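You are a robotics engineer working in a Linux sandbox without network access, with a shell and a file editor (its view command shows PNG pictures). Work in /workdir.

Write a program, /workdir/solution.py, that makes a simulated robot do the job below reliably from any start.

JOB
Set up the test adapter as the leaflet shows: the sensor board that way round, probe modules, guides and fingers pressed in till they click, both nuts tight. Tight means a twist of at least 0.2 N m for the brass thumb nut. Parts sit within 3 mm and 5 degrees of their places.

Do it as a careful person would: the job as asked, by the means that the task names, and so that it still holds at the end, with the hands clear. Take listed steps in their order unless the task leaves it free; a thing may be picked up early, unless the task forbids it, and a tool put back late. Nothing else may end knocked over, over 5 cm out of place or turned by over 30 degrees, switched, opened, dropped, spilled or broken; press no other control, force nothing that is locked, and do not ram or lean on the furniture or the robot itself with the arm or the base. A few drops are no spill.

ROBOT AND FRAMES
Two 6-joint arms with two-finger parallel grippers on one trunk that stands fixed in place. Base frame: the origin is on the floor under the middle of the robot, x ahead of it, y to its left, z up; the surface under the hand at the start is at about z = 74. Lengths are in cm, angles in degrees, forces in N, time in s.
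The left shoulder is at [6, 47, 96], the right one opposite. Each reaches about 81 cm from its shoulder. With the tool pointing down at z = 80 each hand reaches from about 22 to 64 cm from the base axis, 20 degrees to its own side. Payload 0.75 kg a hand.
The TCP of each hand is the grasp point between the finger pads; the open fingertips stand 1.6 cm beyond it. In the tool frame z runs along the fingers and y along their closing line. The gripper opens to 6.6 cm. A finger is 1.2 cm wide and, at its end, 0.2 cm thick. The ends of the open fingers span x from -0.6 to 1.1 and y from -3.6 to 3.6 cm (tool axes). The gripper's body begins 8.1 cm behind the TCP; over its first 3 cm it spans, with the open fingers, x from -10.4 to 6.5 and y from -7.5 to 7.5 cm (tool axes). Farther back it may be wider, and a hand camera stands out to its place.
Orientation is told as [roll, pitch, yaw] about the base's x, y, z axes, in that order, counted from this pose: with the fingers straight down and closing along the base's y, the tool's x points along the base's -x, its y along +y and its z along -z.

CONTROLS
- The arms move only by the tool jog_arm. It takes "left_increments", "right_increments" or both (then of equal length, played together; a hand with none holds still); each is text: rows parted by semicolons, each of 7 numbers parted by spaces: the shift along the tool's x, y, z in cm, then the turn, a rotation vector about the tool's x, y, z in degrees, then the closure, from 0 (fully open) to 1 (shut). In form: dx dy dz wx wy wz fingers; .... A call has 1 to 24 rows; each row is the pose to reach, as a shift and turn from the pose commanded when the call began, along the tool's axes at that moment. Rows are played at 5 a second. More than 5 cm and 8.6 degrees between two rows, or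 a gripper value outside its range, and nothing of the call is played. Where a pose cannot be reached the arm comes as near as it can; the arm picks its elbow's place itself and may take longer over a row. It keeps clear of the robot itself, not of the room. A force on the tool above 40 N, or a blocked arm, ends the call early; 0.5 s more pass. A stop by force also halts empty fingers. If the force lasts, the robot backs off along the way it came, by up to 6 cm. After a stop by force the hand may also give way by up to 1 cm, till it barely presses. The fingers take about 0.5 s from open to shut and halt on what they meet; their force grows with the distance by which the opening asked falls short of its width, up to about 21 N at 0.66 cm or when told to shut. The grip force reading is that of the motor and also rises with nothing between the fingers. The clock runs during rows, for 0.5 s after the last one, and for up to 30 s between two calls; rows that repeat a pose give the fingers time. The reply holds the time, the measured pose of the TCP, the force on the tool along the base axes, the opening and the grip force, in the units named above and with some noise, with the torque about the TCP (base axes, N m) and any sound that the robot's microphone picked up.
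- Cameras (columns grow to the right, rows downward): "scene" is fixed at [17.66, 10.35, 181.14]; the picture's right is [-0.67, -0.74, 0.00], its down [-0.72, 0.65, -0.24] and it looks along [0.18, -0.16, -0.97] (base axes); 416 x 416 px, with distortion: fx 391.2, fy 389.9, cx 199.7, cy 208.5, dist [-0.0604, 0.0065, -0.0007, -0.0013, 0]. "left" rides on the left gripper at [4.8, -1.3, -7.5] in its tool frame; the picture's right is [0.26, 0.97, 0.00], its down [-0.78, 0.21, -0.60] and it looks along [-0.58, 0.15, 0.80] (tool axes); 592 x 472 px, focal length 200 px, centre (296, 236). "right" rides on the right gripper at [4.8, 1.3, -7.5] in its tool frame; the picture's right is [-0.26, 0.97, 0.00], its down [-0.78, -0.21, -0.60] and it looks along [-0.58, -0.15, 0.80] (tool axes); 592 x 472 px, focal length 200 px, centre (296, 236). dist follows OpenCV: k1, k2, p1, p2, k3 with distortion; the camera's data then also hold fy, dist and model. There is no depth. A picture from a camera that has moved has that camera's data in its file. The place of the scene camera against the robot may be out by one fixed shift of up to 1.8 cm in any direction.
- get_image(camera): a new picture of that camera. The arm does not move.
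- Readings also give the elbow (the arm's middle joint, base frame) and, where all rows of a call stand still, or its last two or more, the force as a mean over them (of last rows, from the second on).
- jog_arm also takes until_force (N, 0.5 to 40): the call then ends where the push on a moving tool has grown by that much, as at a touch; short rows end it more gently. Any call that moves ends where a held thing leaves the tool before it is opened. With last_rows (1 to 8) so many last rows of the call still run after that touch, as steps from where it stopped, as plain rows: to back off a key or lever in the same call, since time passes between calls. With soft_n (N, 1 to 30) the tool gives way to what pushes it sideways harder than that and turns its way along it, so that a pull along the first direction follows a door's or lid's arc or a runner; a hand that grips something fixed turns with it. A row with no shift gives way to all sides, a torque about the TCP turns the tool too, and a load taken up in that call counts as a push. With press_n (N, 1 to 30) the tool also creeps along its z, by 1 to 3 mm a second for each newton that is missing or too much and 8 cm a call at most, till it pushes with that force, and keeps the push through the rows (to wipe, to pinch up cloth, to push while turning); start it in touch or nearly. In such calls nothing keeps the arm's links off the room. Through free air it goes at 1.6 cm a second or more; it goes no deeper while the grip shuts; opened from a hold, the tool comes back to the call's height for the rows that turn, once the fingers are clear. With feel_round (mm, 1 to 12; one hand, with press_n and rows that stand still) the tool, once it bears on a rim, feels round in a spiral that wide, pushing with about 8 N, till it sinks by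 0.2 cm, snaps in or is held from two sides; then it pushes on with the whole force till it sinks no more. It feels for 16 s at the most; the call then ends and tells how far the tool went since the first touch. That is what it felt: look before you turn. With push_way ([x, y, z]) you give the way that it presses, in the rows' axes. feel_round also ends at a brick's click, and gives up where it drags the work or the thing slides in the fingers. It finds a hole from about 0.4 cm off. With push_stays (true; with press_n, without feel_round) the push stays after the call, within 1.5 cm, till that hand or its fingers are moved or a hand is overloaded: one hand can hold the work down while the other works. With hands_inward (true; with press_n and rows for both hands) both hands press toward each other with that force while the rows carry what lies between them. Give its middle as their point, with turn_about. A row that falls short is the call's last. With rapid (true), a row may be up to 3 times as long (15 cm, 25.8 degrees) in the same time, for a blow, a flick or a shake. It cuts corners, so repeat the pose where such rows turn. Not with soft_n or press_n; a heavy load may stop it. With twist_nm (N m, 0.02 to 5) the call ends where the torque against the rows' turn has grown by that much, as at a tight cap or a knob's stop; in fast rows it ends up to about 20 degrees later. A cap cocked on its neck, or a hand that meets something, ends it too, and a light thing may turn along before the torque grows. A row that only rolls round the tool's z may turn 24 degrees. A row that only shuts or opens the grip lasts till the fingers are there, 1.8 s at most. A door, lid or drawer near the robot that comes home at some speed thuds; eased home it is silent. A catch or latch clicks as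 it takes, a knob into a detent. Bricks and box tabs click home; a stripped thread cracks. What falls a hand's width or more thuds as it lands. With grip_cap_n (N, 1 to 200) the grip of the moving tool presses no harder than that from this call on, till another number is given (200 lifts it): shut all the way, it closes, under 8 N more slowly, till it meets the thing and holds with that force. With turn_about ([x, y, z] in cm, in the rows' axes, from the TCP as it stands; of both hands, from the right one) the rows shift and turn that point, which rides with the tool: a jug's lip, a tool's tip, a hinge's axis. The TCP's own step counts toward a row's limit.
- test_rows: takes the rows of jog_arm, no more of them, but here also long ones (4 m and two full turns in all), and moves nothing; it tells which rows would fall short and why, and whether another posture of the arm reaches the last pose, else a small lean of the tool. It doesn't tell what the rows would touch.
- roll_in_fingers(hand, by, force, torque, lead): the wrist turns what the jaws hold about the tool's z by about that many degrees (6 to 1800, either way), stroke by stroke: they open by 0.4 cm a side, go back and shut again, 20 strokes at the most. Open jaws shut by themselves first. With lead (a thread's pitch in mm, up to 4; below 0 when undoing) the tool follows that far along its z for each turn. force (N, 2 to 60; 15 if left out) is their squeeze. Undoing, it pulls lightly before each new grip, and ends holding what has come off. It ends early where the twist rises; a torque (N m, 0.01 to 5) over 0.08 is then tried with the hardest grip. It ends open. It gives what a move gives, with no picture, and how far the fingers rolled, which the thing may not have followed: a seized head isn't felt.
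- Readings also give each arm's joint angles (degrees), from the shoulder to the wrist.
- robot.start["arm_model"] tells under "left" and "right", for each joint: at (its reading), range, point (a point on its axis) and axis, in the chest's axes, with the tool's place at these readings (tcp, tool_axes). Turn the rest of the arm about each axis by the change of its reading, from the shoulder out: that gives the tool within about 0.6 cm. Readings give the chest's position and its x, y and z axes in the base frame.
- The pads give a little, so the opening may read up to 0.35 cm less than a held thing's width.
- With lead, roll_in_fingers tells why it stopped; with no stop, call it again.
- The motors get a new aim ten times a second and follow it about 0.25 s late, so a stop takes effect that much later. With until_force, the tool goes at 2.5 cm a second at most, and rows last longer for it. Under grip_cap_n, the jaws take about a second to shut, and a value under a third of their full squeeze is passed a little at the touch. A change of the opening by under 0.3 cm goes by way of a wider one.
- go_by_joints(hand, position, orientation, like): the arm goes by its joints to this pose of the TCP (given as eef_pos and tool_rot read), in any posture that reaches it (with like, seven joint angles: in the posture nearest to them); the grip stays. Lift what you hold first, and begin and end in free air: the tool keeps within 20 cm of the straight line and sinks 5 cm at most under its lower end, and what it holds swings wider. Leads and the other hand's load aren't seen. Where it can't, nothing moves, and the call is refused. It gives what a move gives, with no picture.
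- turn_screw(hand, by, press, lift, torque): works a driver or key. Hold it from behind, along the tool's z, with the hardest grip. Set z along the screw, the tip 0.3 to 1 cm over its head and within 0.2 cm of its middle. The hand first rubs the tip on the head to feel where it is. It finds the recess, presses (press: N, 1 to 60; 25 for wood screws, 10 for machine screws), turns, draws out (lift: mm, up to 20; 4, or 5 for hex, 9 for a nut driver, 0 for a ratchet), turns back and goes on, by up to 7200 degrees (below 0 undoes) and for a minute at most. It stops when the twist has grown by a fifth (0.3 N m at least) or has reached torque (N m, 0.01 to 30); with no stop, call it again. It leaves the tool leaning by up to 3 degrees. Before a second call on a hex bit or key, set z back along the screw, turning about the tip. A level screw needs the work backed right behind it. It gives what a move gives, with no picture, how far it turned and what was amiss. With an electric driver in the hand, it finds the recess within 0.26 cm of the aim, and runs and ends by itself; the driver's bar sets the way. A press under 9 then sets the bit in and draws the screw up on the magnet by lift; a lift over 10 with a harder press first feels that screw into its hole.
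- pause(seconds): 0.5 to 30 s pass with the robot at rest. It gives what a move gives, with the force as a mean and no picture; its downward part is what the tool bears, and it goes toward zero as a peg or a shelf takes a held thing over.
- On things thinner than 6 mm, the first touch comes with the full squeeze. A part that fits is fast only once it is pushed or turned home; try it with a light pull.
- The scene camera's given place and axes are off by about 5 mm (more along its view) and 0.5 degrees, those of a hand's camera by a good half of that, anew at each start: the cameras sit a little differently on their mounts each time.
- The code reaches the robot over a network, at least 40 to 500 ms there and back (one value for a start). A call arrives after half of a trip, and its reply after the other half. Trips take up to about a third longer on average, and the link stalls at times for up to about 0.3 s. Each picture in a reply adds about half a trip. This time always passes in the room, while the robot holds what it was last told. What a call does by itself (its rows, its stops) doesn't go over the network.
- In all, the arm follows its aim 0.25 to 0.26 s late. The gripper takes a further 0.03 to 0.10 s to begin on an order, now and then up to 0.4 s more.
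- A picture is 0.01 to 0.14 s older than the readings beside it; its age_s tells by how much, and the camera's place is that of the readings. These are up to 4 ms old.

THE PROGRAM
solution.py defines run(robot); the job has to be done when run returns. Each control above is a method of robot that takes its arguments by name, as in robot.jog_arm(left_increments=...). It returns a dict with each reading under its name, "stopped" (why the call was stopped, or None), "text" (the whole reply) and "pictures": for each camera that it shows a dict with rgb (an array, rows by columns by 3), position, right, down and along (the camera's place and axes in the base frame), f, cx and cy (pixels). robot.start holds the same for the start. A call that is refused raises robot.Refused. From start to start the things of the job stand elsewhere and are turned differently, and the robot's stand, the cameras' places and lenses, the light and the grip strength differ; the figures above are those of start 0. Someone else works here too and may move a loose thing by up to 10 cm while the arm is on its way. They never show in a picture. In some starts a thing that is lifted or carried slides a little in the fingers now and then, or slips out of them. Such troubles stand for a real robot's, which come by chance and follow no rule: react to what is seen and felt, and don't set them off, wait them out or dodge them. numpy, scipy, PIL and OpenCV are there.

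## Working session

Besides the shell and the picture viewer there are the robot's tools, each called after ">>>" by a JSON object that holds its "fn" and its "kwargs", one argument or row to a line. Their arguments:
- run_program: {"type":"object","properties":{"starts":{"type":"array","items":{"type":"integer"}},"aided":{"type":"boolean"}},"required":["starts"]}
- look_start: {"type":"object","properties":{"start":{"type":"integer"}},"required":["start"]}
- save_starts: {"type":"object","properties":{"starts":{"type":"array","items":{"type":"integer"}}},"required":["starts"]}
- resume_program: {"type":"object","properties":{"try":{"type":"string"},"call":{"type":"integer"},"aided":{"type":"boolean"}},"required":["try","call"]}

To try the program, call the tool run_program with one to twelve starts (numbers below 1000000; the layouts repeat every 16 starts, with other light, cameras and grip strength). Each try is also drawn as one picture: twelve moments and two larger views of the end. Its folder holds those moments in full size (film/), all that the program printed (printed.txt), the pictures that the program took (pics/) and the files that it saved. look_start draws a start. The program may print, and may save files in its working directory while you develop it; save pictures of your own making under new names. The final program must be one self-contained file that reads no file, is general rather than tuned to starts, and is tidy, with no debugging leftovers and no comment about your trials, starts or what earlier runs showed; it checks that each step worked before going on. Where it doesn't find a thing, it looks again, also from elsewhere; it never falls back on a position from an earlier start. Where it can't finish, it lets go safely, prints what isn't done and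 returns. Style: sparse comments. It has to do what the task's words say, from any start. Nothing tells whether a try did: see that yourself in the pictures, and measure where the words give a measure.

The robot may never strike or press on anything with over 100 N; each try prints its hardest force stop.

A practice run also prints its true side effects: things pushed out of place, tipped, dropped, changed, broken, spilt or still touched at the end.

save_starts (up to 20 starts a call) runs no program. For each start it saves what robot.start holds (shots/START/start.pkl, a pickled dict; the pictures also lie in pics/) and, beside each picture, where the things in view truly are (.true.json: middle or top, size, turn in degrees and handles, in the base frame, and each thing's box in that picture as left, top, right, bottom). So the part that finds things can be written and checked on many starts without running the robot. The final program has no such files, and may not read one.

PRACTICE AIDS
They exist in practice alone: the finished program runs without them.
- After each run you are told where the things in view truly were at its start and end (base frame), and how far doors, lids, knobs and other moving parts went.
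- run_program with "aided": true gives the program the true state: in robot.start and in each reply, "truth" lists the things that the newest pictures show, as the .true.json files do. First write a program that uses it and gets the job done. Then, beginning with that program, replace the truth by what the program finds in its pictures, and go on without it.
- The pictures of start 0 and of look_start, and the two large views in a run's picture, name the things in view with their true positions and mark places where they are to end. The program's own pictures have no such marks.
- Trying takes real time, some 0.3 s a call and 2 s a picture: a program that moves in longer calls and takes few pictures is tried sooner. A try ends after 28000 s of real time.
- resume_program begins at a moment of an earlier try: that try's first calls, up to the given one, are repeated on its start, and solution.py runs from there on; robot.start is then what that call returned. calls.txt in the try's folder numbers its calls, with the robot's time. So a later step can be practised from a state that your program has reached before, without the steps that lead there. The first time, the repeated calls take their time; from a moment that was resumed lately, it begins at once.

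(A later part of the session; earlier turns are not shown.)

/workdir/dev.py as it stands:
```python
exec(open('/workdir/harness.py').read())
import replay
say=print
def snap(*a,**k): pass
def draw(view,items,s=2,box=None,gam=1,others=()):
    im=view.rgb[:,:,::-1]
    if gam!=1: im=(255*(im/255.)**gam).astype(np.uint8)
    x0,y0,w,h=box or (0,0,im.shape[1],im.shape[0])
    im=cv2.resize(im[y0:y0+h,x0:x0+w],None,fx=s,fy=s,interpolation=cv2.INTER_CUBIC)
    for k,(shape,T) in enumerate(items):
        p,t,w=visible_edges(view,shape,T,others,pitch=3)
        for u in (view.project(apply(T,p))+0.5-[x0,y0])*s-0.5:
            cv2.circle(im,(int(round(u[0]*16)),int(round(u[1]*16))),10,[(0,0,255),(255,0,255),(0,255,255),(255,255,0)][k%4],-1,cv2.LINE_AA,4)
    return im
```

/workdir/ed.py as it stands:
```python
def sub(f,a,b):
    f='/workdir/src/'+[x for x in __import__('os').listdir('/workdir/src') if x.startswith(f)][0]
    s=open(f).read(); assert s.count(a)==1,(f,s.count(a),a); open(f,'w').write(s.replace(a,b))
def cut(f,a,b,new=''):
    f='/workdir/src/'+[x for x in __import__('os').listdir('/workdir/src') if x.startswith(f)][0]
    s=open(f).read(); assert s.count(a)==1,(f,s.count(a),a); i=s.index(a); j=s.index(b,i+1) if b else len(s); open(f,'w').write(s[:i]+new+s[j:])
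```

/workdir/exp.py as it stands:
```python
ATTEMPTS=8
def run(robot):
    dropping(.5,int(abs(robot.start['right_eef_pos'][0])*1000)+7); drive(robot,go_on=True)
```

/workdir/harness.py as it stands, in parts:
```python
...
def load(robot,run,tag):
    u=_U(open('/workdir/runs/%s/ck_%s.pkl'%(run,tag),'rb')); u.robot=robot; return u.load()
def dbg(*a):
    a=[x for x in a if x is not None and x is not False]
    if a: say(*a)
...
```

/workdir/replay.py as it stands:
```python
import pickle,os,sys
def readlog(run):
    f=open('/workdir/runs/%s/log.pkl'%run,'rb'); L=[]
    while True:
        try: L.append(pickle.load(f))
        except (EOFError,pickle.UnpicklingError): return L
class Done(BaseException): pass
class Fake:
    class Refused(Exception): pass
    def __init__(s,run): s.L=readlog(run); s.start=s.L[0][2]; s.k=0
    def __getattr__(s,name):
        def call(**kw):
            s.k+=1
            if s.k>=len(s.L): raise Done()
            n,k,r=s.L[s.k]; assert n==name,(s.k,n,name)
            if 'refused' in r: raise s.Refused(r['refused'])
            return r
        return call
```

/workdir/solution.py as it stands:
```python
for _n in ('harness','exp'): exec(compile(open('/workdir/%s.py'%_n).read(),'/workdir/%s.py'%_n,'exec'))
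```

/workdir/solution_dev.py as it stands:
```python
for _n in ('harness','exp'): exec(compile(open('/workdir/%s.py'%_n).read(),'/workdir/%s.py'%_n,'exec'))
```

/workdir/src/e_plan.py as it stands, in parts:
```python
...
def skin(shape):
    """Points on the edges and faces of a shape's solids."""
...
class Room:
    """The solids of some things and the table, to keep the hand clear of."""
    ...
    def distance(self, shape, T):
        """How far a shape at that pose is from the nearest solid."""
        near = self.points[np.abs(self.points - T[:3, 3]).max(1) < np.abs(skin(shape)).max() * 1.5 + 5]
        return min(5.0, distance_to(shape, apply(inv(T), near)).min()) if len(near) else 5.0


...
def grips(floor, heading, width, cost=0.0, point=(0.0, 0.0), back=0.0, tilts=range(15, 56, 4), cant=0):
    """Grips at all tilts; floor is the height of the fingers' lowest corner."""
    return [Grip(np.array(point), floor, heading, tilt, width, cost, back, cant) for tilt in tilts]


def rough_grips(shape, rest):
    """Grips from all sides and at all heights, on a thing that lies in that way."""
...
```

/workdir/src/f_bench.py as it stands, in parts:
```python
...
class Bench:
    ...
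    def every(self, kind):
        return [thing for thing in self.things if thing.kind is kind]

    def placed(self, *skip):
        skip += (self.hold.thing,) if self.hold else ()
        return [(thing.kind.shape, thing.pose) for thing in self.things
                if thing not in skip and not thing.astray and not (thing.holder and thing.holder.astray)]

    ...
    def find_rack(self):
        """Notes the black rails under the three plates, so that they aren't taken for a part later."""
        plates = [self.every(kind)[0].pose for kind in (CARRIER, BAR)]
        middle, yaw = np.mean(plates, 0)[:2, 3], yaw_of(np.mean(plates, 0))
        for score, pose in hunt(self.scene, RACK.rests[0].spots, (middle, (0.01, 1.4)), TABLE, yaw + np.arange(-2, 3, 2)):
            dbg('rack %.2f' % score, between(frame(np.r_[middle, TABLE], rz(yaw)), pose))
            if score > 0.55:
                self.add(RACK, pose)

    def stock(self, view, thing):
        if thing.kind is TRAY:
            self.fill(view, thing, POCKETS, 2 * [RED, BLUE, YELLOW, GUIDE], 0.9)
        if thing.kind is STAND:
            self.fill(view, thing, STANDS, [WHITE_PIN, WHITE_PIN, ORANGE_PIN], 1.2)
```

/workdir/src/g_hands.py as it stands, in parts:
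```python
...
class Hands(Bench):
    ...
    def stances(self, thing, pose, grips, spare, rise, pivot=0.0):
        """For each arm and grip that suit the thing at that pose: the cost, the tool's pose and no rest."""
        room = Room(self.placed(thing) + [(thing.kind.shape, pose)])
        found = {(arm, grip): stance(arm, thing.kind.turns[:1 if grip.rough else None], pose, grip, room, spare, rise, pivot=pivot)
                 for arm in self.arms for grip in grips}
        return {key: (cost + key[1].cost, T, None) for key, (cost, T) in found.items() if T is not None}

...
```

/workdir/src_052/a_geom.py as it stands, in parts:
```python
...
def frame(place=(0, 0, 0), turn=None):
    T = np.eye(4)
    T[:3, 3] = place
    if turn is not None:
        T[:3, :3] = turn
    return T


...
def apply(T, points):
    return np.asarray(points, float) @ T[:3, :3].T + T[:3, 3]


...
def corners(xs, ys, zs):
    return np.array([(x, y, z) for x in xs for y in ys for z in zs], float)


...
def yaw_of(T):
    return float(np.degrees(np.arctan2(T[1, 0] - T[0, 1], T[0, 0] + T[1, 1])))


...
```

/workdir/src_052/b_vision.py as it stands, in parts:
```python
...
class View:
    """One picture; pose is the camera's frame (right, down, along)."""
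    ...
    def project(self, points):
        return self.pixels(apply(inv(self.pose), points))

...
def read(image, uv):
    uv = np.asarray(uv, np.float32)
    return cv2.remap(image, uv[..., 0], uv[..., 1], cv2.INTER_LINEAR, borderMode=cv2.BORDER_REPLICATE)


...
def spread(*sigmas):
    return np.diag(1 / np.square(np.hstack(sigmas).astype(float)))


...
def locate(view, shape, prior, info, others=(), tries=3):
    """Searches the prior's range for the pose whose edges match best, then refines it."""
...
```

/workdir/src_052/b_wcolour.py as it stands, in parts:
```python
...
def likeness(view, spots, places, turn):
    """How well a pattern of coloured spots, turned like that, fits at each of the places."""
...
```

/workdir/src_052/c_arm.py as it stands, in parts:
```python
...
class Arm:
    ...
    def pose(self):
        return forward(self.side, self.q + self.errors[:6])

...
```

```bash
cd /workdir; cat src/c_arm.py
```

```text
# ------------------------------------------------------------------ the hand

OPEN = 6.6
TIP = np.array([0.25, 0.0, 1.68])
BLADE = np.array([(-0.23, 0.05, 1.7), (0.75, 0.05, 1.7), (-0.23, 0.25, 1.7), (0.75, 0.25, 1.7), (2.15, 0.45, -4.0),
                  (2.15, 2.67, -4.0), (-2.65, 0.7, -5.1), (-2.4, 0.75, -5.7), (-2.0, 2.7, -5.5)])
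KNUCKLE = np.array([(x, d, z) for x, z in ((2.15, -4.0), (2.5, -4.7), (2.58, -5.4), (2.3, -5.8), (0, -5.9))
                    for d in (0.55, 2.75)])
SLIDE = np.array([(x, d, z) for x in (-1.9, 1.95) for d in (0.78, 2.75) for z in (-5.8, -7.4)])


def on_finger(points, width, sign):
    return (np.asarray(points, float) + [0, width / 2, 0]) * [1, sign, 1]


def finger_edges(width):
    shape = Shape()
    for sign in (-1, 1):
        shape.line(*on_finger([(0.71, 0.57, 1.72), (1.48, 1.97, -1.78)], width, sign))
        shape.line(*on_finger([(-0.23, 0.09, 1.72), (-2.41, 0.68, -4.28)], width, sign))
        shape.line(*on_finger([(0.71, 0.05, 1.72), (-0.23, 0.05, 1.72)], width, sign), 2.0)
    return shape


class Halt(Exception):
    """A step did not work out."""


# ------------------------------------------------------------------- the arm

STIFFNESS = np.radians([77.0, 260.0, 220.0, 48.0, 80.0, 12.0])
LIMITS = np.array([[-170, 170], [-100, 68.8], [22, 160], [-168, 168], [-100, 121], [-168, 168]])


def pose_read(reply, side):
    turn = Rotation.from_euler('xyz', reply[side + '_tool_rot'], degrees=True).as_matrix()
    return frame(reply[side + '_eef_pos'], turn @ DOWN)


def gap(A, B):
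    """Shift and turn from A to B along the base's axes."""
    return np.r_[B[:3, 3] - A[:3, 3], unrot(B[:3, :3] @ A[:3, :3].T)]


class Arm:
    """One arm. Poses are true ones: the readings with the joints' offsets added.

    Friction leaves each joint a dead band round its aim; lean tells at which end of it the joint rests.
    """

    def __init__(self, robot, side, heard):
        self.robot, self.side, self.heard = robot, side, heard
        self.nominal = inv(pose_read(robot.start, side)) @ View(robot.start['pictures'][side]).pose
        self.errors = np.zeros(12)
        self.take(robot.start)
        self.aim, self.lean, self.lost = self.q.copy(), np.zeros(6), True
        self.trim, self.closure, self.slope = np.zeros((2, 6)), 0.0, UP

    def take(self, reply):
        self.fuse(np.delete(reply[self.side + '_joint angles'], 2).astype(float), pose_read(reply, self.side))
        self.width = float(reply[self.side + '_width'])
        self.heard += re.findall('snap|pop', str(reply.get('heard')))
        self.reply = reply

    def fuse(self, q, T):
        weight = 1 / np.r_[[0.015] * 3, [0.05] * 3]
        A = np.vstack([jacobian(self.side, q) * weight[:, None], np.eye(6) / 0.08])
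        self.q = q + np.linalg.lstsq(A, np.r_[gap(forward(self.side, q), T) * weight, np.zeros(6)], rcond=None)[0]

    @property
    def pose(self):
        return forward(self.side, self.q + self.errors[:6])

    def camera(self, errors=None):
        errors = self.errors if errors is None else errors
        return forward(self.side, self.q + errors[:6]) @ nudge(self.nominal, errors[6:])

    def joints(self, T, near=None):
        return joints_for(self.side, T, None if near is None else near + self.errors[:6]) - self.errors[:6]

    def view_of(self, picture):
        view = View(picture)
        self.fuse(self.q, view.pose @ inv(self.nominal))
        view.pose = nudge(self.nominal, self.errors[6:])
        mask = np.zeros_like(view.free)
        for part in (BLADE, KNUCKLE, SLIDE):
            for sign in (-1, 1):
                outline = np.clip(view.project(on_finger(part, self.width, sign)), -5000, 5000)
                cv2.fillConvexPoly(mask, cv2.convexHull(np.rint(outline).astype(np.int32)), 1)
        view.free[cv2.dilate(mask, np.ones((7, 7), np.uint8)) > 0] = 0
        view.pose = self.camera()
        return view

    def look(self):
        return self.view_of(self.robot.get_image(camera=self.side)['pictures'][self.side])

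    def band(self, q):
        """Middle and half width of each joint's dead band, which follow the arm's weight."""
        J = jacobian(self.side, q)
        elbow = 30.6 * np.sin(np.radians(q[1] + 11.2))
        wrist = norm(wrist_of(self.side, forward(self.side, q))[:2])
        sag = 0.12 + 0.02 * elbow + 0.0112 * wrist + 0.25 * max(-J[2, 4], 0)
        middle = np.array([0, -sag, -0.42, 1.1 * J[2, 3], 0.4 * J[2, 4], 0])
        return middle, np.array([0.13, 0.1 + 0.68 * sag, 0.4, 0.15, 0.19, 0.14])

    def send(self, aims, closures=None, **options):
        start = forward(self.side, self.aim)
        closures = [self.closure] * len(aims) if closures is None else closures
        rows = ';'.join(' '.join('%.4f' % v for v in np.r_[between(start, forward(self.side, q)), c])
                        for q, c in zip(aims, closures))
        reply = self.robot.jog_arm(**{self.side + '_increments': rows}, **options)
        self.aim, self.closure = np.array(aims[-1]), closures[-1]
        self.take(reply)
        if reply['stopped'] or 'out of reach' in reply['text']:
            self.aim, self.lean, self.lost = self.q + self.band(self.q)[0], np.zeros(6), True
            return False
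        return True

    def play(self, aims, **options):
        """Sends the aims in as many rows and calls as the limits ask for."""
        rows, last = [], self.aim
        for q in aims:
            step = gap(forward(self.side, last), forward(self.side, q))
            n = int(max(norm(step[:3]) / 4.5, norm(step[3:]) / 7.8, np.abs(q - last).max() / 12)) + 1
            rows += [last + (q - last) * k / n for k in range(1, n + 1)]
            last = q
        rows += 3 * [last] * bool(last[2] < 36)  # a nearly straight arm takes longer to settle
        calls = -(-len(rows) // 24)
        return all(self.send(part, **options) for part in np.array_split(np.array(rows), calls))

    def regain(self):
        """Makes the commanded pose known again; the hand must be in free air."""
        aim = self.q + self.band(self.q)[0]
        aim[2] = max(aim[2], LIMITS[2, 0] + 4)
        T = forward(self.side, aim)
        turn = Rotation.from_matrix(T[:3, :3] @ DOWN).as_euler('xyz', degrees=True)
        try:
            self.take(self.robot.go_by_joints(hand=self.side, position=T[:3, 3].tolist(), orientation=turn.tolist(),
                                              like=np.insert(aim, 2, 0).tolist()))
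        except self.robot.Refused:
            return
        self.aim, self.lean, self.lost = aim, np.zeros(6), False

    def offset(self, q, lean):
        """How far the aim must lie from q for the joints to come to rest there from that side."""
        middle, half = self.band(q)
        return middle + 0.95 * half * lean + (self.trim[0] * (1 - lean) + self.trim[1] * (1 + lean)) / 2

    def follow(self, path, width=None):
        """Moves along joint angles, taking up each joint's dead band."""
        if self.lost:
            self.regain()
        aims, last, path = [], self.q, np.array(path)
        if width is not None:
            self.closure, aims = float(np.clip(1 - width / OPEN, 0, 1)), [self.aim] * 2
        for k, q in enumerate(path):
            ahead = path[min(k + 1, len(path) - 1):] - last
            first = ahead[(np.abs(ahead) > 0.06).argmax(0), np.arange(6)]
            lean = np.where(np.abs(first) > 0.06, np.sign(first), self.lean)
            if k == 0 and (lean != self.lean)[:3].any():
                aims.append(last + 0.9 * self.offset(last, lean) + 0.1 * self.offset(last, self.lean))
            aims.append(q + self.offset(q, lean))
            self.lean, last = lean, q
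        if not self.play(aims):
            raise Halt('the %s arm was stopped on its way' % self.side)

    def outward(self, T):
        return unit(np.r_[T[:2, 3] - sided(self.side, frame(SHOULDER))[:2, 3], 0])

    def slope_at(self, T):
        """A way up from T, per cm of height, along which the elbow keeps turning to one side."""
        out, q = self.outward(T), self.joints(T, self.q)
        up, near = ((self.joints(shifted(T, 0.3 * way), q) - q)[2] / 0.3 for way in (UP, -out))
        lean = max(0.0, 0.055 + (up + 0.2) / max(near, 0.5))
        if lean > 0.22 or q[2] < 33:
            lean = np.clip(-0.055 + (up - 0.2) / max(near, 0.5), -0.22, 0)
        return UP + lean * out

    def rise(self, T, height):
        """Goes to a place over T from which every joint comes down to it from one definite side."""
        low = self.joints(T, self.q)
        step = self.joints(shifted(T, height * self.slope), low) - low
        goal = low + np.where(np.abs(step) < 0.3, np.where(step < -0.15, -0.3, 0.3), step)
        self.follow([self.q + (goal - self.q) * t for t in (0.35, 0.7, 0.9, 1.0)])

    def land(self, T):
        """Comes down the slope to T in free air; what each joint then lacks teaches the trim."""
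        height, start = max(self.pose[2, 3] - T[2, 3], 0.1), self.q
        heights = np.linspace(height, 0, int(height / 0.25) + 2)
        line = np.array([self.joints(shifted(T, h * self.slope), start) for h in heights])
        aside = np.clip((heights / height - 0.4) / 0.6, 0, 1)[:, None] * (start - line[0])
        self.follow(np.clip(line + aside, np.minimum(start, line[-1]), np.maximum(start, line[-1]))[1:])
        for j in np.flatnonzero(np.abs(line[-1] - start) > 0.12):
            side = int(self.lean[j] > 0)
            self.trim[side, j] = np.clip(self.trim[side, j] + 0.4 * np.clip(line[-1, j] - self.q[j], -0.35, 0.35), -0.6, 0.6)

    def hover(self, T, point, height, tolerance):
        """Lands over T, anew till that point of the tool lies on the slope down to it; returns how high it then is."""
        self.slope = self.slope_at(shifted(T, (height / 2 + 0.5) * UP))
        for k in range(4):
            self.rise(shifted(T, height * self.slope), 1.6)
            self.land(shifted(T, height * self.slope))
            off = apply(self.pose, point) - apply(T, point)
            dbg('   hover', off - off[2] * self.slope * [1, 1, 0], 'slant %.2f' % (self.slope @ self.outward(T)), self.reply[self.side + '_ft_force'][2])
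            if norm(off - off[2] * self.slope) < tolerance + 0.02 * k:
                break
        return off[2]

    def slide(self, depth):
        """Goes on down the slope after a landing, with the joints' friction as it is."""
        step = self.joints(shifted(self.pose, -depth * self.slope), self.q) - self.q
        self.ramp(self.aim + step, int(abs(depth) / 0.25) + 1)

    def line_to(self, T, start=None, pace=2.5):
        """Joint angles along a straight line, easing in and out."""
        q = self.q if start is None else start
        A = forward(self.side, q + self.errors[:6])
        goal, step = self.joints(T, q), gap(A, T)
        return self.course(q, goal, [A[:3, 3], T[:3, 3]], pace) if norm(step[3:]) > 12 else self.straight(q, A, step, pace)

    def straight(self, q, A, step, pace):
        n, path = int(max(norm(step[:3]) / pace, norm(step[3:]) / 4) * 1.4) + 2, []
        for t in np.sin(np.arange(1, n + 1) / n * np.pi / 2):
            q = self.joints(frame(A[:3, 3] + t * step[:3], rot(t * step[3:]) @ A[:3, :3]), q)
            q[2] = max(q[2], LIMITS[2, 0] - 2)
            path.append(q)
        return path

    def course(self, q0, q1, places, pace=3.5, turning=(0.0, 1.0)):
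        """Joint angles that lead the TCP through the places while the wrist's joints turn evenly."""
        places = np.array(places)
        lengths = np.r_[0, np.cumsum(np.linalg.norm(np.diff(places, axis=0), axis=1) + 1e-6)]
        turn = np.abs(q1 - q0).max() / (turning[1] - turning[0])
        n = int(max(lengths[-1] / pace, turn / 7) * 1.25) + 3
        offsets, path, q = self.errors[:6], [], q0 + self.errors[:6]
        for s in np.arange(1, n) / n:
            t = s - 0.1 * np.sin(2 * np.pi * s)
            place = np.array([np.interp(t * lengths[-1], lengths, places[:, i]) for i in range(3)])
            q = np.r_[q[:3], (q0 + offsets + np.interp(t, turning, (0, 1)) * (q1 - q0))[3:]]
            for _ in range(12):
                wrist = wrist_of(self.side, frame(place, forward(self.side, q)[:3, :3]))
                wrist[:2] *= min(1.0, np.sqrt(max(60.15 ** 2 - wrist[2] ** 2, 1)) / norm(wrist[:2]))
                q[:3] += 0.7 * (arm_joints(wrist) - q[:3])
            path.append(q - offsets)
        return path + [q1]

    def move(self, T, pace=2.5):
        self.follow(self.line_to(T, pace=pace))

    def way(self, T, height):
        """Joint angles that lead up to that height, across and down to T."""
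        here, there = self.pose[:3, 3], T[:3, 3]
        top = [np.r_[p[:2], max(height, p[2])] for p in (here, there)]
        lengths = np.array([top[0][2] - here[2], norm(top[1] - top[0]), top[1][2] - there[2]]) + 0.5
        turning = np.cumsum(lengths)[:2] / lengths.sum() + np.array([-0.3, 0.3]) * lengths[[0, 2]] / lengths.sum()
        return self.course(self.q, self.joints(T), [here, *top, there], turning=turning)

    def fingers(self, width, rows=3):
        closure = float(np.clip(1 - width / OPEN, 0, 1))
        self.send([self.aim] * rows, [closure] * rows)

    def ramp(self, aim, rows=3):
        if not self.play([self.aim + (aim - self.aim) * k / rows for k in range(1, rows + 1)]):
            raise Halt('the %s arm was stopped while it pushed' % self.side)

    def push(self, q, down, outward, at):
        """Aims beyond the joint angles q so that the hand, held there, bears on a point with that force.

        Only the shoulder gives; friction keeps the other joints from wandering.
        """
        J, force = jacobian(self.side, q + self.errors[:6]), outward * self.outward(self.pose) - down * UP
        moment = np.cross(at - self.pose[:3, 3], force)
        load = (np.degrees(J[:3].T @ force) + J[3:].T @ moment) / 100 / STIFFNESS
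        self.lean = np.eye(6)[1]
        self.ramp(q + self.offset(q, self.lean) + load, 2)


class Rig:
    """Learns the joints' offsets, the cameras' mounts and the base plate's place from pictures of the plate."""

    def __init__(self, arms, base):
        self.arms = arms
        own = np.r_[0.5, 0.5, 0.5, 3.5, 3.5, 3.5, 0.3, 0.3, 0.35, 0.25, 0.25, 0.25]
        self.state = np.r_[np.zeros(24), base[:3, 3], yaw_of(base)]
        self.cov = np.diag(np.r_[own, own, 1.2, 1.2, 0.03, 2.5] ** 2)

    def base(self, state=None):
        state = self.state if state is None else state
        return frame(state[24:27], rz(state[27]))

    def own(self, arm, state):
        k = 12 * self.arms.index(arm)
        return state[k:k + 12]

    def linear(self, seen):
        now = seen(self.state)
        return now, np.array([between(now, seen(self.state + 0.01 * e)) for e in np.eye(28)]).T / 0.01

    def update(self, seen, measured, noise):
        start = self.state
        for _ in range(2):
            now, H = self.linear(seen)
            gain = self.cov @ H.T @ np.linalg.inv(H @ self.cov @ H.T + noise)
            self.state = start + gain @ (between(now, measured) + H @ (self.state - start))
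        self.cov = self.cov - gain @ H @ self.cov
        for arm in self.arms:
            arm.errors = self.own(arm, self.state).copy()

    def doubt(self, arm, T):
        """Covariance of a thing's pose as this arm's camera would tell it."""
        H = self.linear(lambda state: inv(arm.camera(self.own(arm, state))) @ T)[1]
        return H @ self.cov @ H.T

    def learn_mount(self, arm, picture):
        view = View(picture)
        view.pose, T = np.eye(4), inv(arm.nominal)
        weak = carried(spread([0.4] * 3, [0.3] * 3), T)
        fit = locate(view, finger_edges(arm.width), T, weak)
        if fit.share > 0.75:
            self.update(lambda state: inv(nudge(arm.nominal, self.own(arm, state)[6:])), fit.pose,
                        np.linalg.inv(fit.info) + np.diag(np.square([0.02, 0.02, 0.02, 0.1, 0.1, 0.1])))
        return fit.share > 0.75

    def learn_base(self, arm, view, shape, others=()):
        """Fits the base plate in this view; returns its pose there, or None."""
        def seen(state):
            return inv(arm.camera(self.own(arm, state))) @ self.base(state)

        flex = carried(spread([0.07] * 3, [0.12] * 3), inv(arm.pose) @ self.base())
        H = self.linear(seen)[1]
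        cov = H @ self.cov @ H.T + np.linalg.inv(flex)
        search = locate if np.sqrt(np.diag(cov)[:3].max()) > 0.2 else lambda *a: refine(*a[:3], *a[2:], (4, 3, 2, 2))
        fit = search(view, shape, self.base(), np.linalg.inv(2 * cov), others)
        if fit.share < 0.45 or fit.count < 25:
            return None
        measured = inv(view.pose) @ fit.pose
        self.update(seen, measured, 2 * np.linalg.inv(fit.info) + np.linalg.inv(flex))
        view.pose = arm.camera()
        return view.pose @ measured
```

```bash
cd /workdir; cat > e17.py <<'E'
exec(open('ed.py').read())
cut('f','''        plates = [self.every(kind)[0].pose for kind in (CARRIER, BAR)]''','''    def stock(''','''        middle = np.mean([self.every(kind)[0].pose for kind in (CARRIER, BAR)], 0)
        level = frame(np.r_[middle[:2, 3], TABLE], rz(yaw_of(middle)))
        places = apply(level, corners((0,), np.arange(-1.8, 1.9, 0.15), (0,)))
        scores = likeness(self.scene, RACK.rests[0].spots, places, level[:3, :3])
        dbg('rack %.2f' % scores.max(), scores.argmax() * 0.15 - 1.8)
        if scores.max() > 0.55:
            self.add(RACK, frame(places[scores.argmax()], level[:3, :3]))

''')
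E
python3 e17.py; cat > t54.py <<'E'
exec(open('dev.py').read())
ims=[]
import glob
for d in sorted(glob.glob('runs/05[012]_start*')+glob.glob('runs/043_start*')):
    run=d[5:]
    try: job,seats=load(None,run,'survey')
    except Exception as e: print(run,e); continue
    job.find_rack()
    r=job.every(RACK)
    v=job.scene; mid=job.every(BOARD)[0].pose; mid=frame(mid[:3,3],rz(yaw_of(job.every(BAR)[0].pose)))
    X,Y=np.meshgrid(np.arange(14,-14,-.12),np.arange(12,-12,-.12),indexing='ij')
    uv=v.project(apply(mid,np.c_[X.ravel(),Y.ravel(),np.zeros(X.size)])).reshape(*X.shape,2)
    im=read(v.rgb,uv)[:,:,::-1].copy()
    if r:
        for p in apply(inv(mid)@r[0].pose,skin(RACK.shape))[::9]: im[int((14-p[0])/.12)%234,int((12-p[1])/.12)%200]=(255,0,255)
    ims.append(im)
ims=ims[:18]
while len(ims)%6: ims.append(ims[0]*0)
cv2.imwrite('v/a.png',np.vstack([np.hstack(ims[i:i+6]) for i in range(0,len(ims),6)]))
E
python3 t54.py | grep -v found
```

```text
rack 0.83 -0.75
rack 0.97 -0.30000000000000004
rack 0.95 -0.75
rack 0.85 -0.15000000000000013
rack 0.95 -0.75
rack 0.85 -0.30000000000000004
rack 0.95 -0.75
043_start31 [Errno 2] No such file or directory: '/workdir/runs/043_start31/ck_survey.pkl'
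rack 0.82 -0.75
rack 0.93 -0.75
rack 0.81 0.44999999999999996
rack 0.93 -0.6000000000000001
rack 0.79 -0.6000000000000001
rack 0.88 -0.15000000000000013
rack 0.94 -0.15000000000000013
rack 0.74 -0.4500000000000002
rack 0.97 -0.6000000000000001
rack 0.73 -0.15000000000000013
rack 0.74 -0.30000000000000004
rack 0.89 -0.15000000000000013
```

View /workdir/v/a.png

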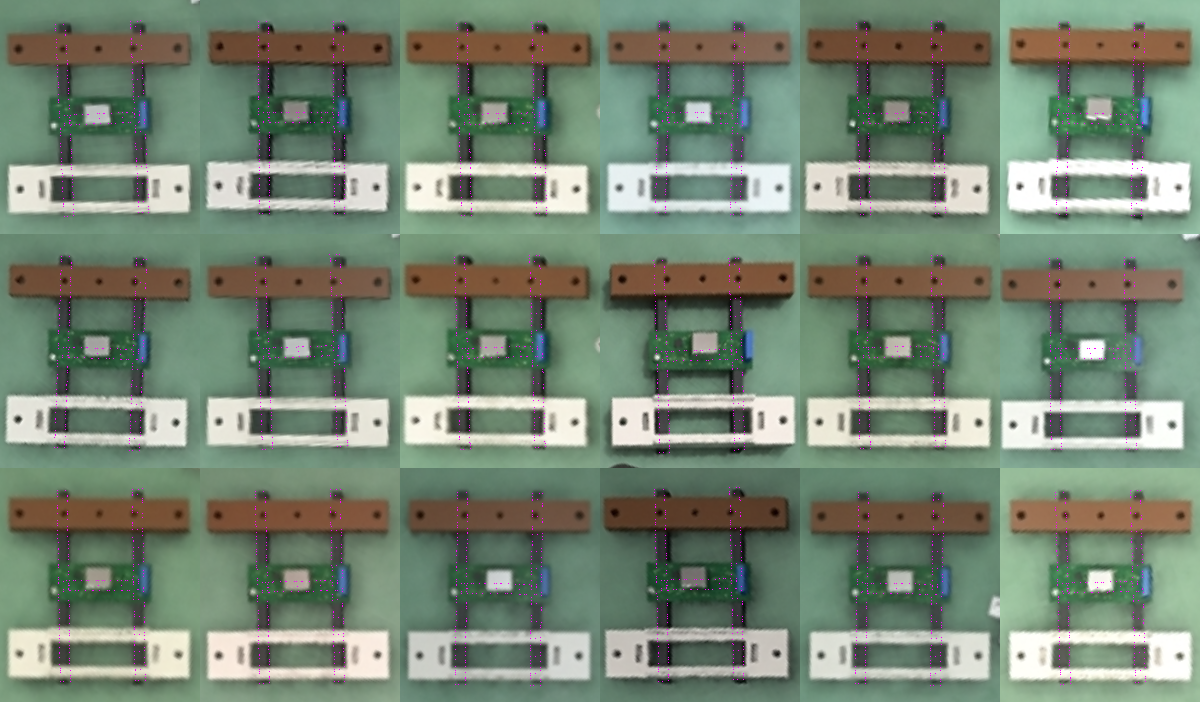

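```bash
cd /workdir; grep -n "carrier\|TRUE\|held" runs/052_start41/out.txt | sed -n '/DROP carrier/,+22p' | cut -c1-170; cat > t55.py <<'E'
exec(open('dev.py').read())
def dbg(*a): pass
import pickle
FLIP=frame(PLATE*UP,ry(180))
for run in ('052_start41','052_start38','052_start44','052_start45'):
    L=replay.readlog(run); job,seats=load(None,run,'s7')
    f=open('runs/%s/obs.log'%run,'rb')
    while True:
        try: n,tag,name,vp,T,free,ap=pickle.load(f)
        except EOFError: break
        if name!='carrier': continue
        k=n
        while L[k][0]!='get_image': k-=1
        v=View(L[k][2]['pictures'][L[k][1]['camera']]); v.pose=vp; v.free=np.unpackbits(free)[:v.free.size].reshape(v.free.shape)
        info=spread(.2,.2,.3,1.5,3,1)
        a=locate(v,CARRIER.shape,T,info); b=locate(v,CARRIER.shape,T@FLIP,info)
        print(run,n,tag,'up %.2f n%d  down %.2f n%d'%(a.share,a.count,b.share,b.count))
E
python3 t55.py
```

```text
345:DROP carrier at [58.33 -4.4  86.56]
347:===== carrier [0.  0.  1.8] attempt 1 call 295
350:HALT the carrier is not on its seat
351:===== carrier [0.  0.  1.8] attempt 2 call 298
353:  cand carrier 0 [71.55 -9.06 75.2 ] yaw -2 score 0.62 share 0.60 n 46
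354:  cand carrier 0 [ 51.45 -12.3   74.  ] yaw 44 score 0.61 share 0.10 n 9
355:  cand carrier 0 [63.28  5.7  76.2 ] yaw 68 score 0.60 share 0.18 n 17
356:  cand carrier 0 [72.45 -4.32 74.  ] yaw 16 score 0.59 share 0.68 n 33
357:  spot 1.27 (0, array([73.31, -4.7 , 76.33])) #60 TRUE [50.1, 2.5, 76.2] y-123 t143
359:  spot 0.00 #61 TRUE [50.1, 2.5, 76.2] y-123 t143
361:  cand carrier 0 [40.77 -1.08 74.  ] yaw 48 score 0.60 share 0.16 n 23
362:  cand carrier 0 [61.84  3.48 76.2 ] yaw 56 score 0.60 share 0.18 n 16
363:  cand carrier 0 [39.03 -2.7  75.2 ] yaw 67 score 0.59 share 0.08 n 11
364:  cand carrier 0 [63.03  7.98 74.  ] yaw 79 score 0.59 share 0.13 n 10
365:  cand carrier 0 [ 42.99 -12.78  74.  ] yaw 152 score 0.59 share 0.59 n 48
366:  spot 1.18 (0, array([ 44.06, -14.06,  75.25])) #62 TRUE [50.1, 2.5, 76.2] y-123 t143
369:  spot 0.00 #63 TRUE [50.1, 2.5, 76.2] y-123 t143
371:  cand carrier 0 [53.31 -5.32 74.  ] yaw 17 score 0.67 share 0.50 n 35
372:  cand carrier 0 [ 66.03 -12.28  74.  ] yaw 93 score 0.65 share 0.20 n 20
373:  cand carrier 0 [72.03 -5.32 75.2 ] yaw -4 score 0.59 share 0.68 n 48
374:  cand carrier 0 [69.63 -2.62 74.  ] yaw 110 score 0.57 share 0.24 n 5
375:  spot 1.27 (0, array([74.16, -5.58, 76.73])) #64 TRUE [50.1, 2.5, 76.2] y-123 t143
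377:  spot 0.00 #65 TRUE [50.1, 2.5, 76.2] y-123 t143
052_start41 284 sight up 0.83 n168  down 0.73 n95
052_start41 286 sight up 0.82 n176  down 0.73 n99
052_start41 292 held up 0.73 n128  down 0.72 n87
052_start41 298 examine up 0.32 n28  down 0.51 n29
052_start41 390 sight up 0.76 n145  down 0.83 n93
052_start41 398 held up 0.75 n128  down 0.88 n97
052_start41 400 held up 0.68 n117  down 0.72 n80
052_start41 410 held up 0.67 n116  down 0.66 n74
052_start41 413 held up 0.63 n109  down 0.71 n79
052_start41 420 examine up 0.72 n180  down 0.80 n135
052_start38 349 sight up 0.81 n193  down 0.73 n111
052_start38 357 held up 0.79 n145  down 0.81 n102
052_start38 368 sight up 0.79 n166  down 0.76 n103
052_start38 374 held up 0.77 n112  down 0.78 n99
052_start38 376 held up 0.78 n115  down 0.80 n100
052_start38 382 held up 0.70 n103  down 0.65 n82
052_start38 385 held up 0.72 n104  down 0.62 n82
052_start38 392 examine up 0.78 n182  down 0.77 n123
052_start44 548 sight up 0.81 n178  down 0.64 n84
052_start44 550 sight up 0.83 n171  down 0.68 n85
052_start44 556 held up 0.78 n130  down 0.74 n83
052_start44 569 sight up 0.83 n161  down 0.65 n76
052_start44 575 held up 0.80 n124  down 0.71 n75
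052_start44 579 held up 0.77 n119  down 0.78 n82
052_start44 585 held up 0.73 n114  down 0.69 n72
052_start44 588 held up 0.71 n111  down 0.68 n72
052_start44 595 examine up 0.74 n169  down 0.71 n109
052_start45 281 sight up 0.85 n125  down 0.77 n71
052_start45 283 sight up 0.81 n164  down 0.77 n103
052_start45 291 held up 0.73 n101  down 0.76 n88
052_start45 302 sight up 0.82 n180  down 0.77 n112
052_start45 312 held up 0.77 n128  down 0.71 n80
052_start45 314 held up 0.74 n122  down 0.75 n85
052_start45 320 held up 0.74 n123  down 0.74 n83
052_start45 323 held up 0.66 n110  down 0.69 n79
052_start45 330 examine up 0.77 n174  down 0.74 n116
```

```bash
cd /workdir; cat > t56.py <<'E'
exec(open('dev.py').read())
def dbg(*a): pass
import time
job,seats=load(None,'052_start41','s8'); job.hold=None
print([ (t.kind.name,t.pose[:3,3]) for t in job.things if t.kind in (BASE,LEAFLET,STAND,TRAY)], yaw_of(job.every(LEAFLET)[0].pose))
def wide(shape,rest):
    points, found = apply(rest.pose, skin(shape)), []
    for floor in np.arange(0.15, max(points[:, 2].max() - 1.0, 0.2), 1.3):
        for heading in range(0, 360, 12):
            width = 2 * np.abs(points[points[:, 2] > floor] @ rz(heading)[:, 1]).max()
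            for cant in (0, -14, 14) if width < OPEN - 1 else ():
              for back in (0,.6):
                found += grips(floor + abs(cant) * (1 + width / 2) / 55, heading, width, floor+back, back=back, tilts=range(7, 76, 8), cant=cant)
    for grip in found:
        grip.pose, grip.rough, grip.level = inv(rest.pose) @ grip.pose, True, grip
    return found
th=[t for t in job.every(GUIDE) if not t.done][0]; th.holder=None; th.rest=GUIDE.rests[1]
G=[rough_grips(GUIDE.shape,th.rest),wide(GUIDE.shape,th.rest)]
rng=np.random.default_rng(0)
for x in (72,70,68,66,64.5):
    row=''
    for y in range(16,-25,-4):
        th.pose=frame((x,y,TABLE),rz(rng.random()*360))@th.rest.pose
        if Room(job.placed(th)).distance(GUIDE.shape,th.pose)<0: row+=' ## '; continue
        row+=' '+''.join('+' if job.stances(th,th.pose,g,0.6,4) else '.' for g in G)+' '
    print(x,row,flush=True)
E
time python3 t56.py
```

```text
[('base', array([58.8, -5.2, 76.2])), ('leaflet', array([ 73.1 , -10.12,  74.  ])), ('tray', array([ 41.05, -28.34,  73.99])), ('finger stand', array([ 65.8, -29.1,  74. ]))] 4.4
72  ++  ##  ##  ##  ##  ##  ##  ..  ##  ++  .. 
70  ..  ..  ..  ..  ..  ..  ..  ..  .+  ++  ## 
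68  ..  .+  ..  ..  ..  ..  ..  ..  ++  ++  ## 
66  ..  ..  ++  ..  ..  ..  ..  ..  ++  ++  ## 
64.5  .+  ++  ++  ##  ##  ##  ##  ..  ##  ++  ## 
real	0m17.618s
user	0m16.125s
sys	0m1.576s
```

```bash
cd /workdir; printf 'def run(robot): drive(robot)\n' > exp.py; cp solution_dev.py solution.py; du -sh runs; df -h /workdir | tail -1
```

```text
11G	runs
/dev/vda        252G   12G   70G  15% /
```

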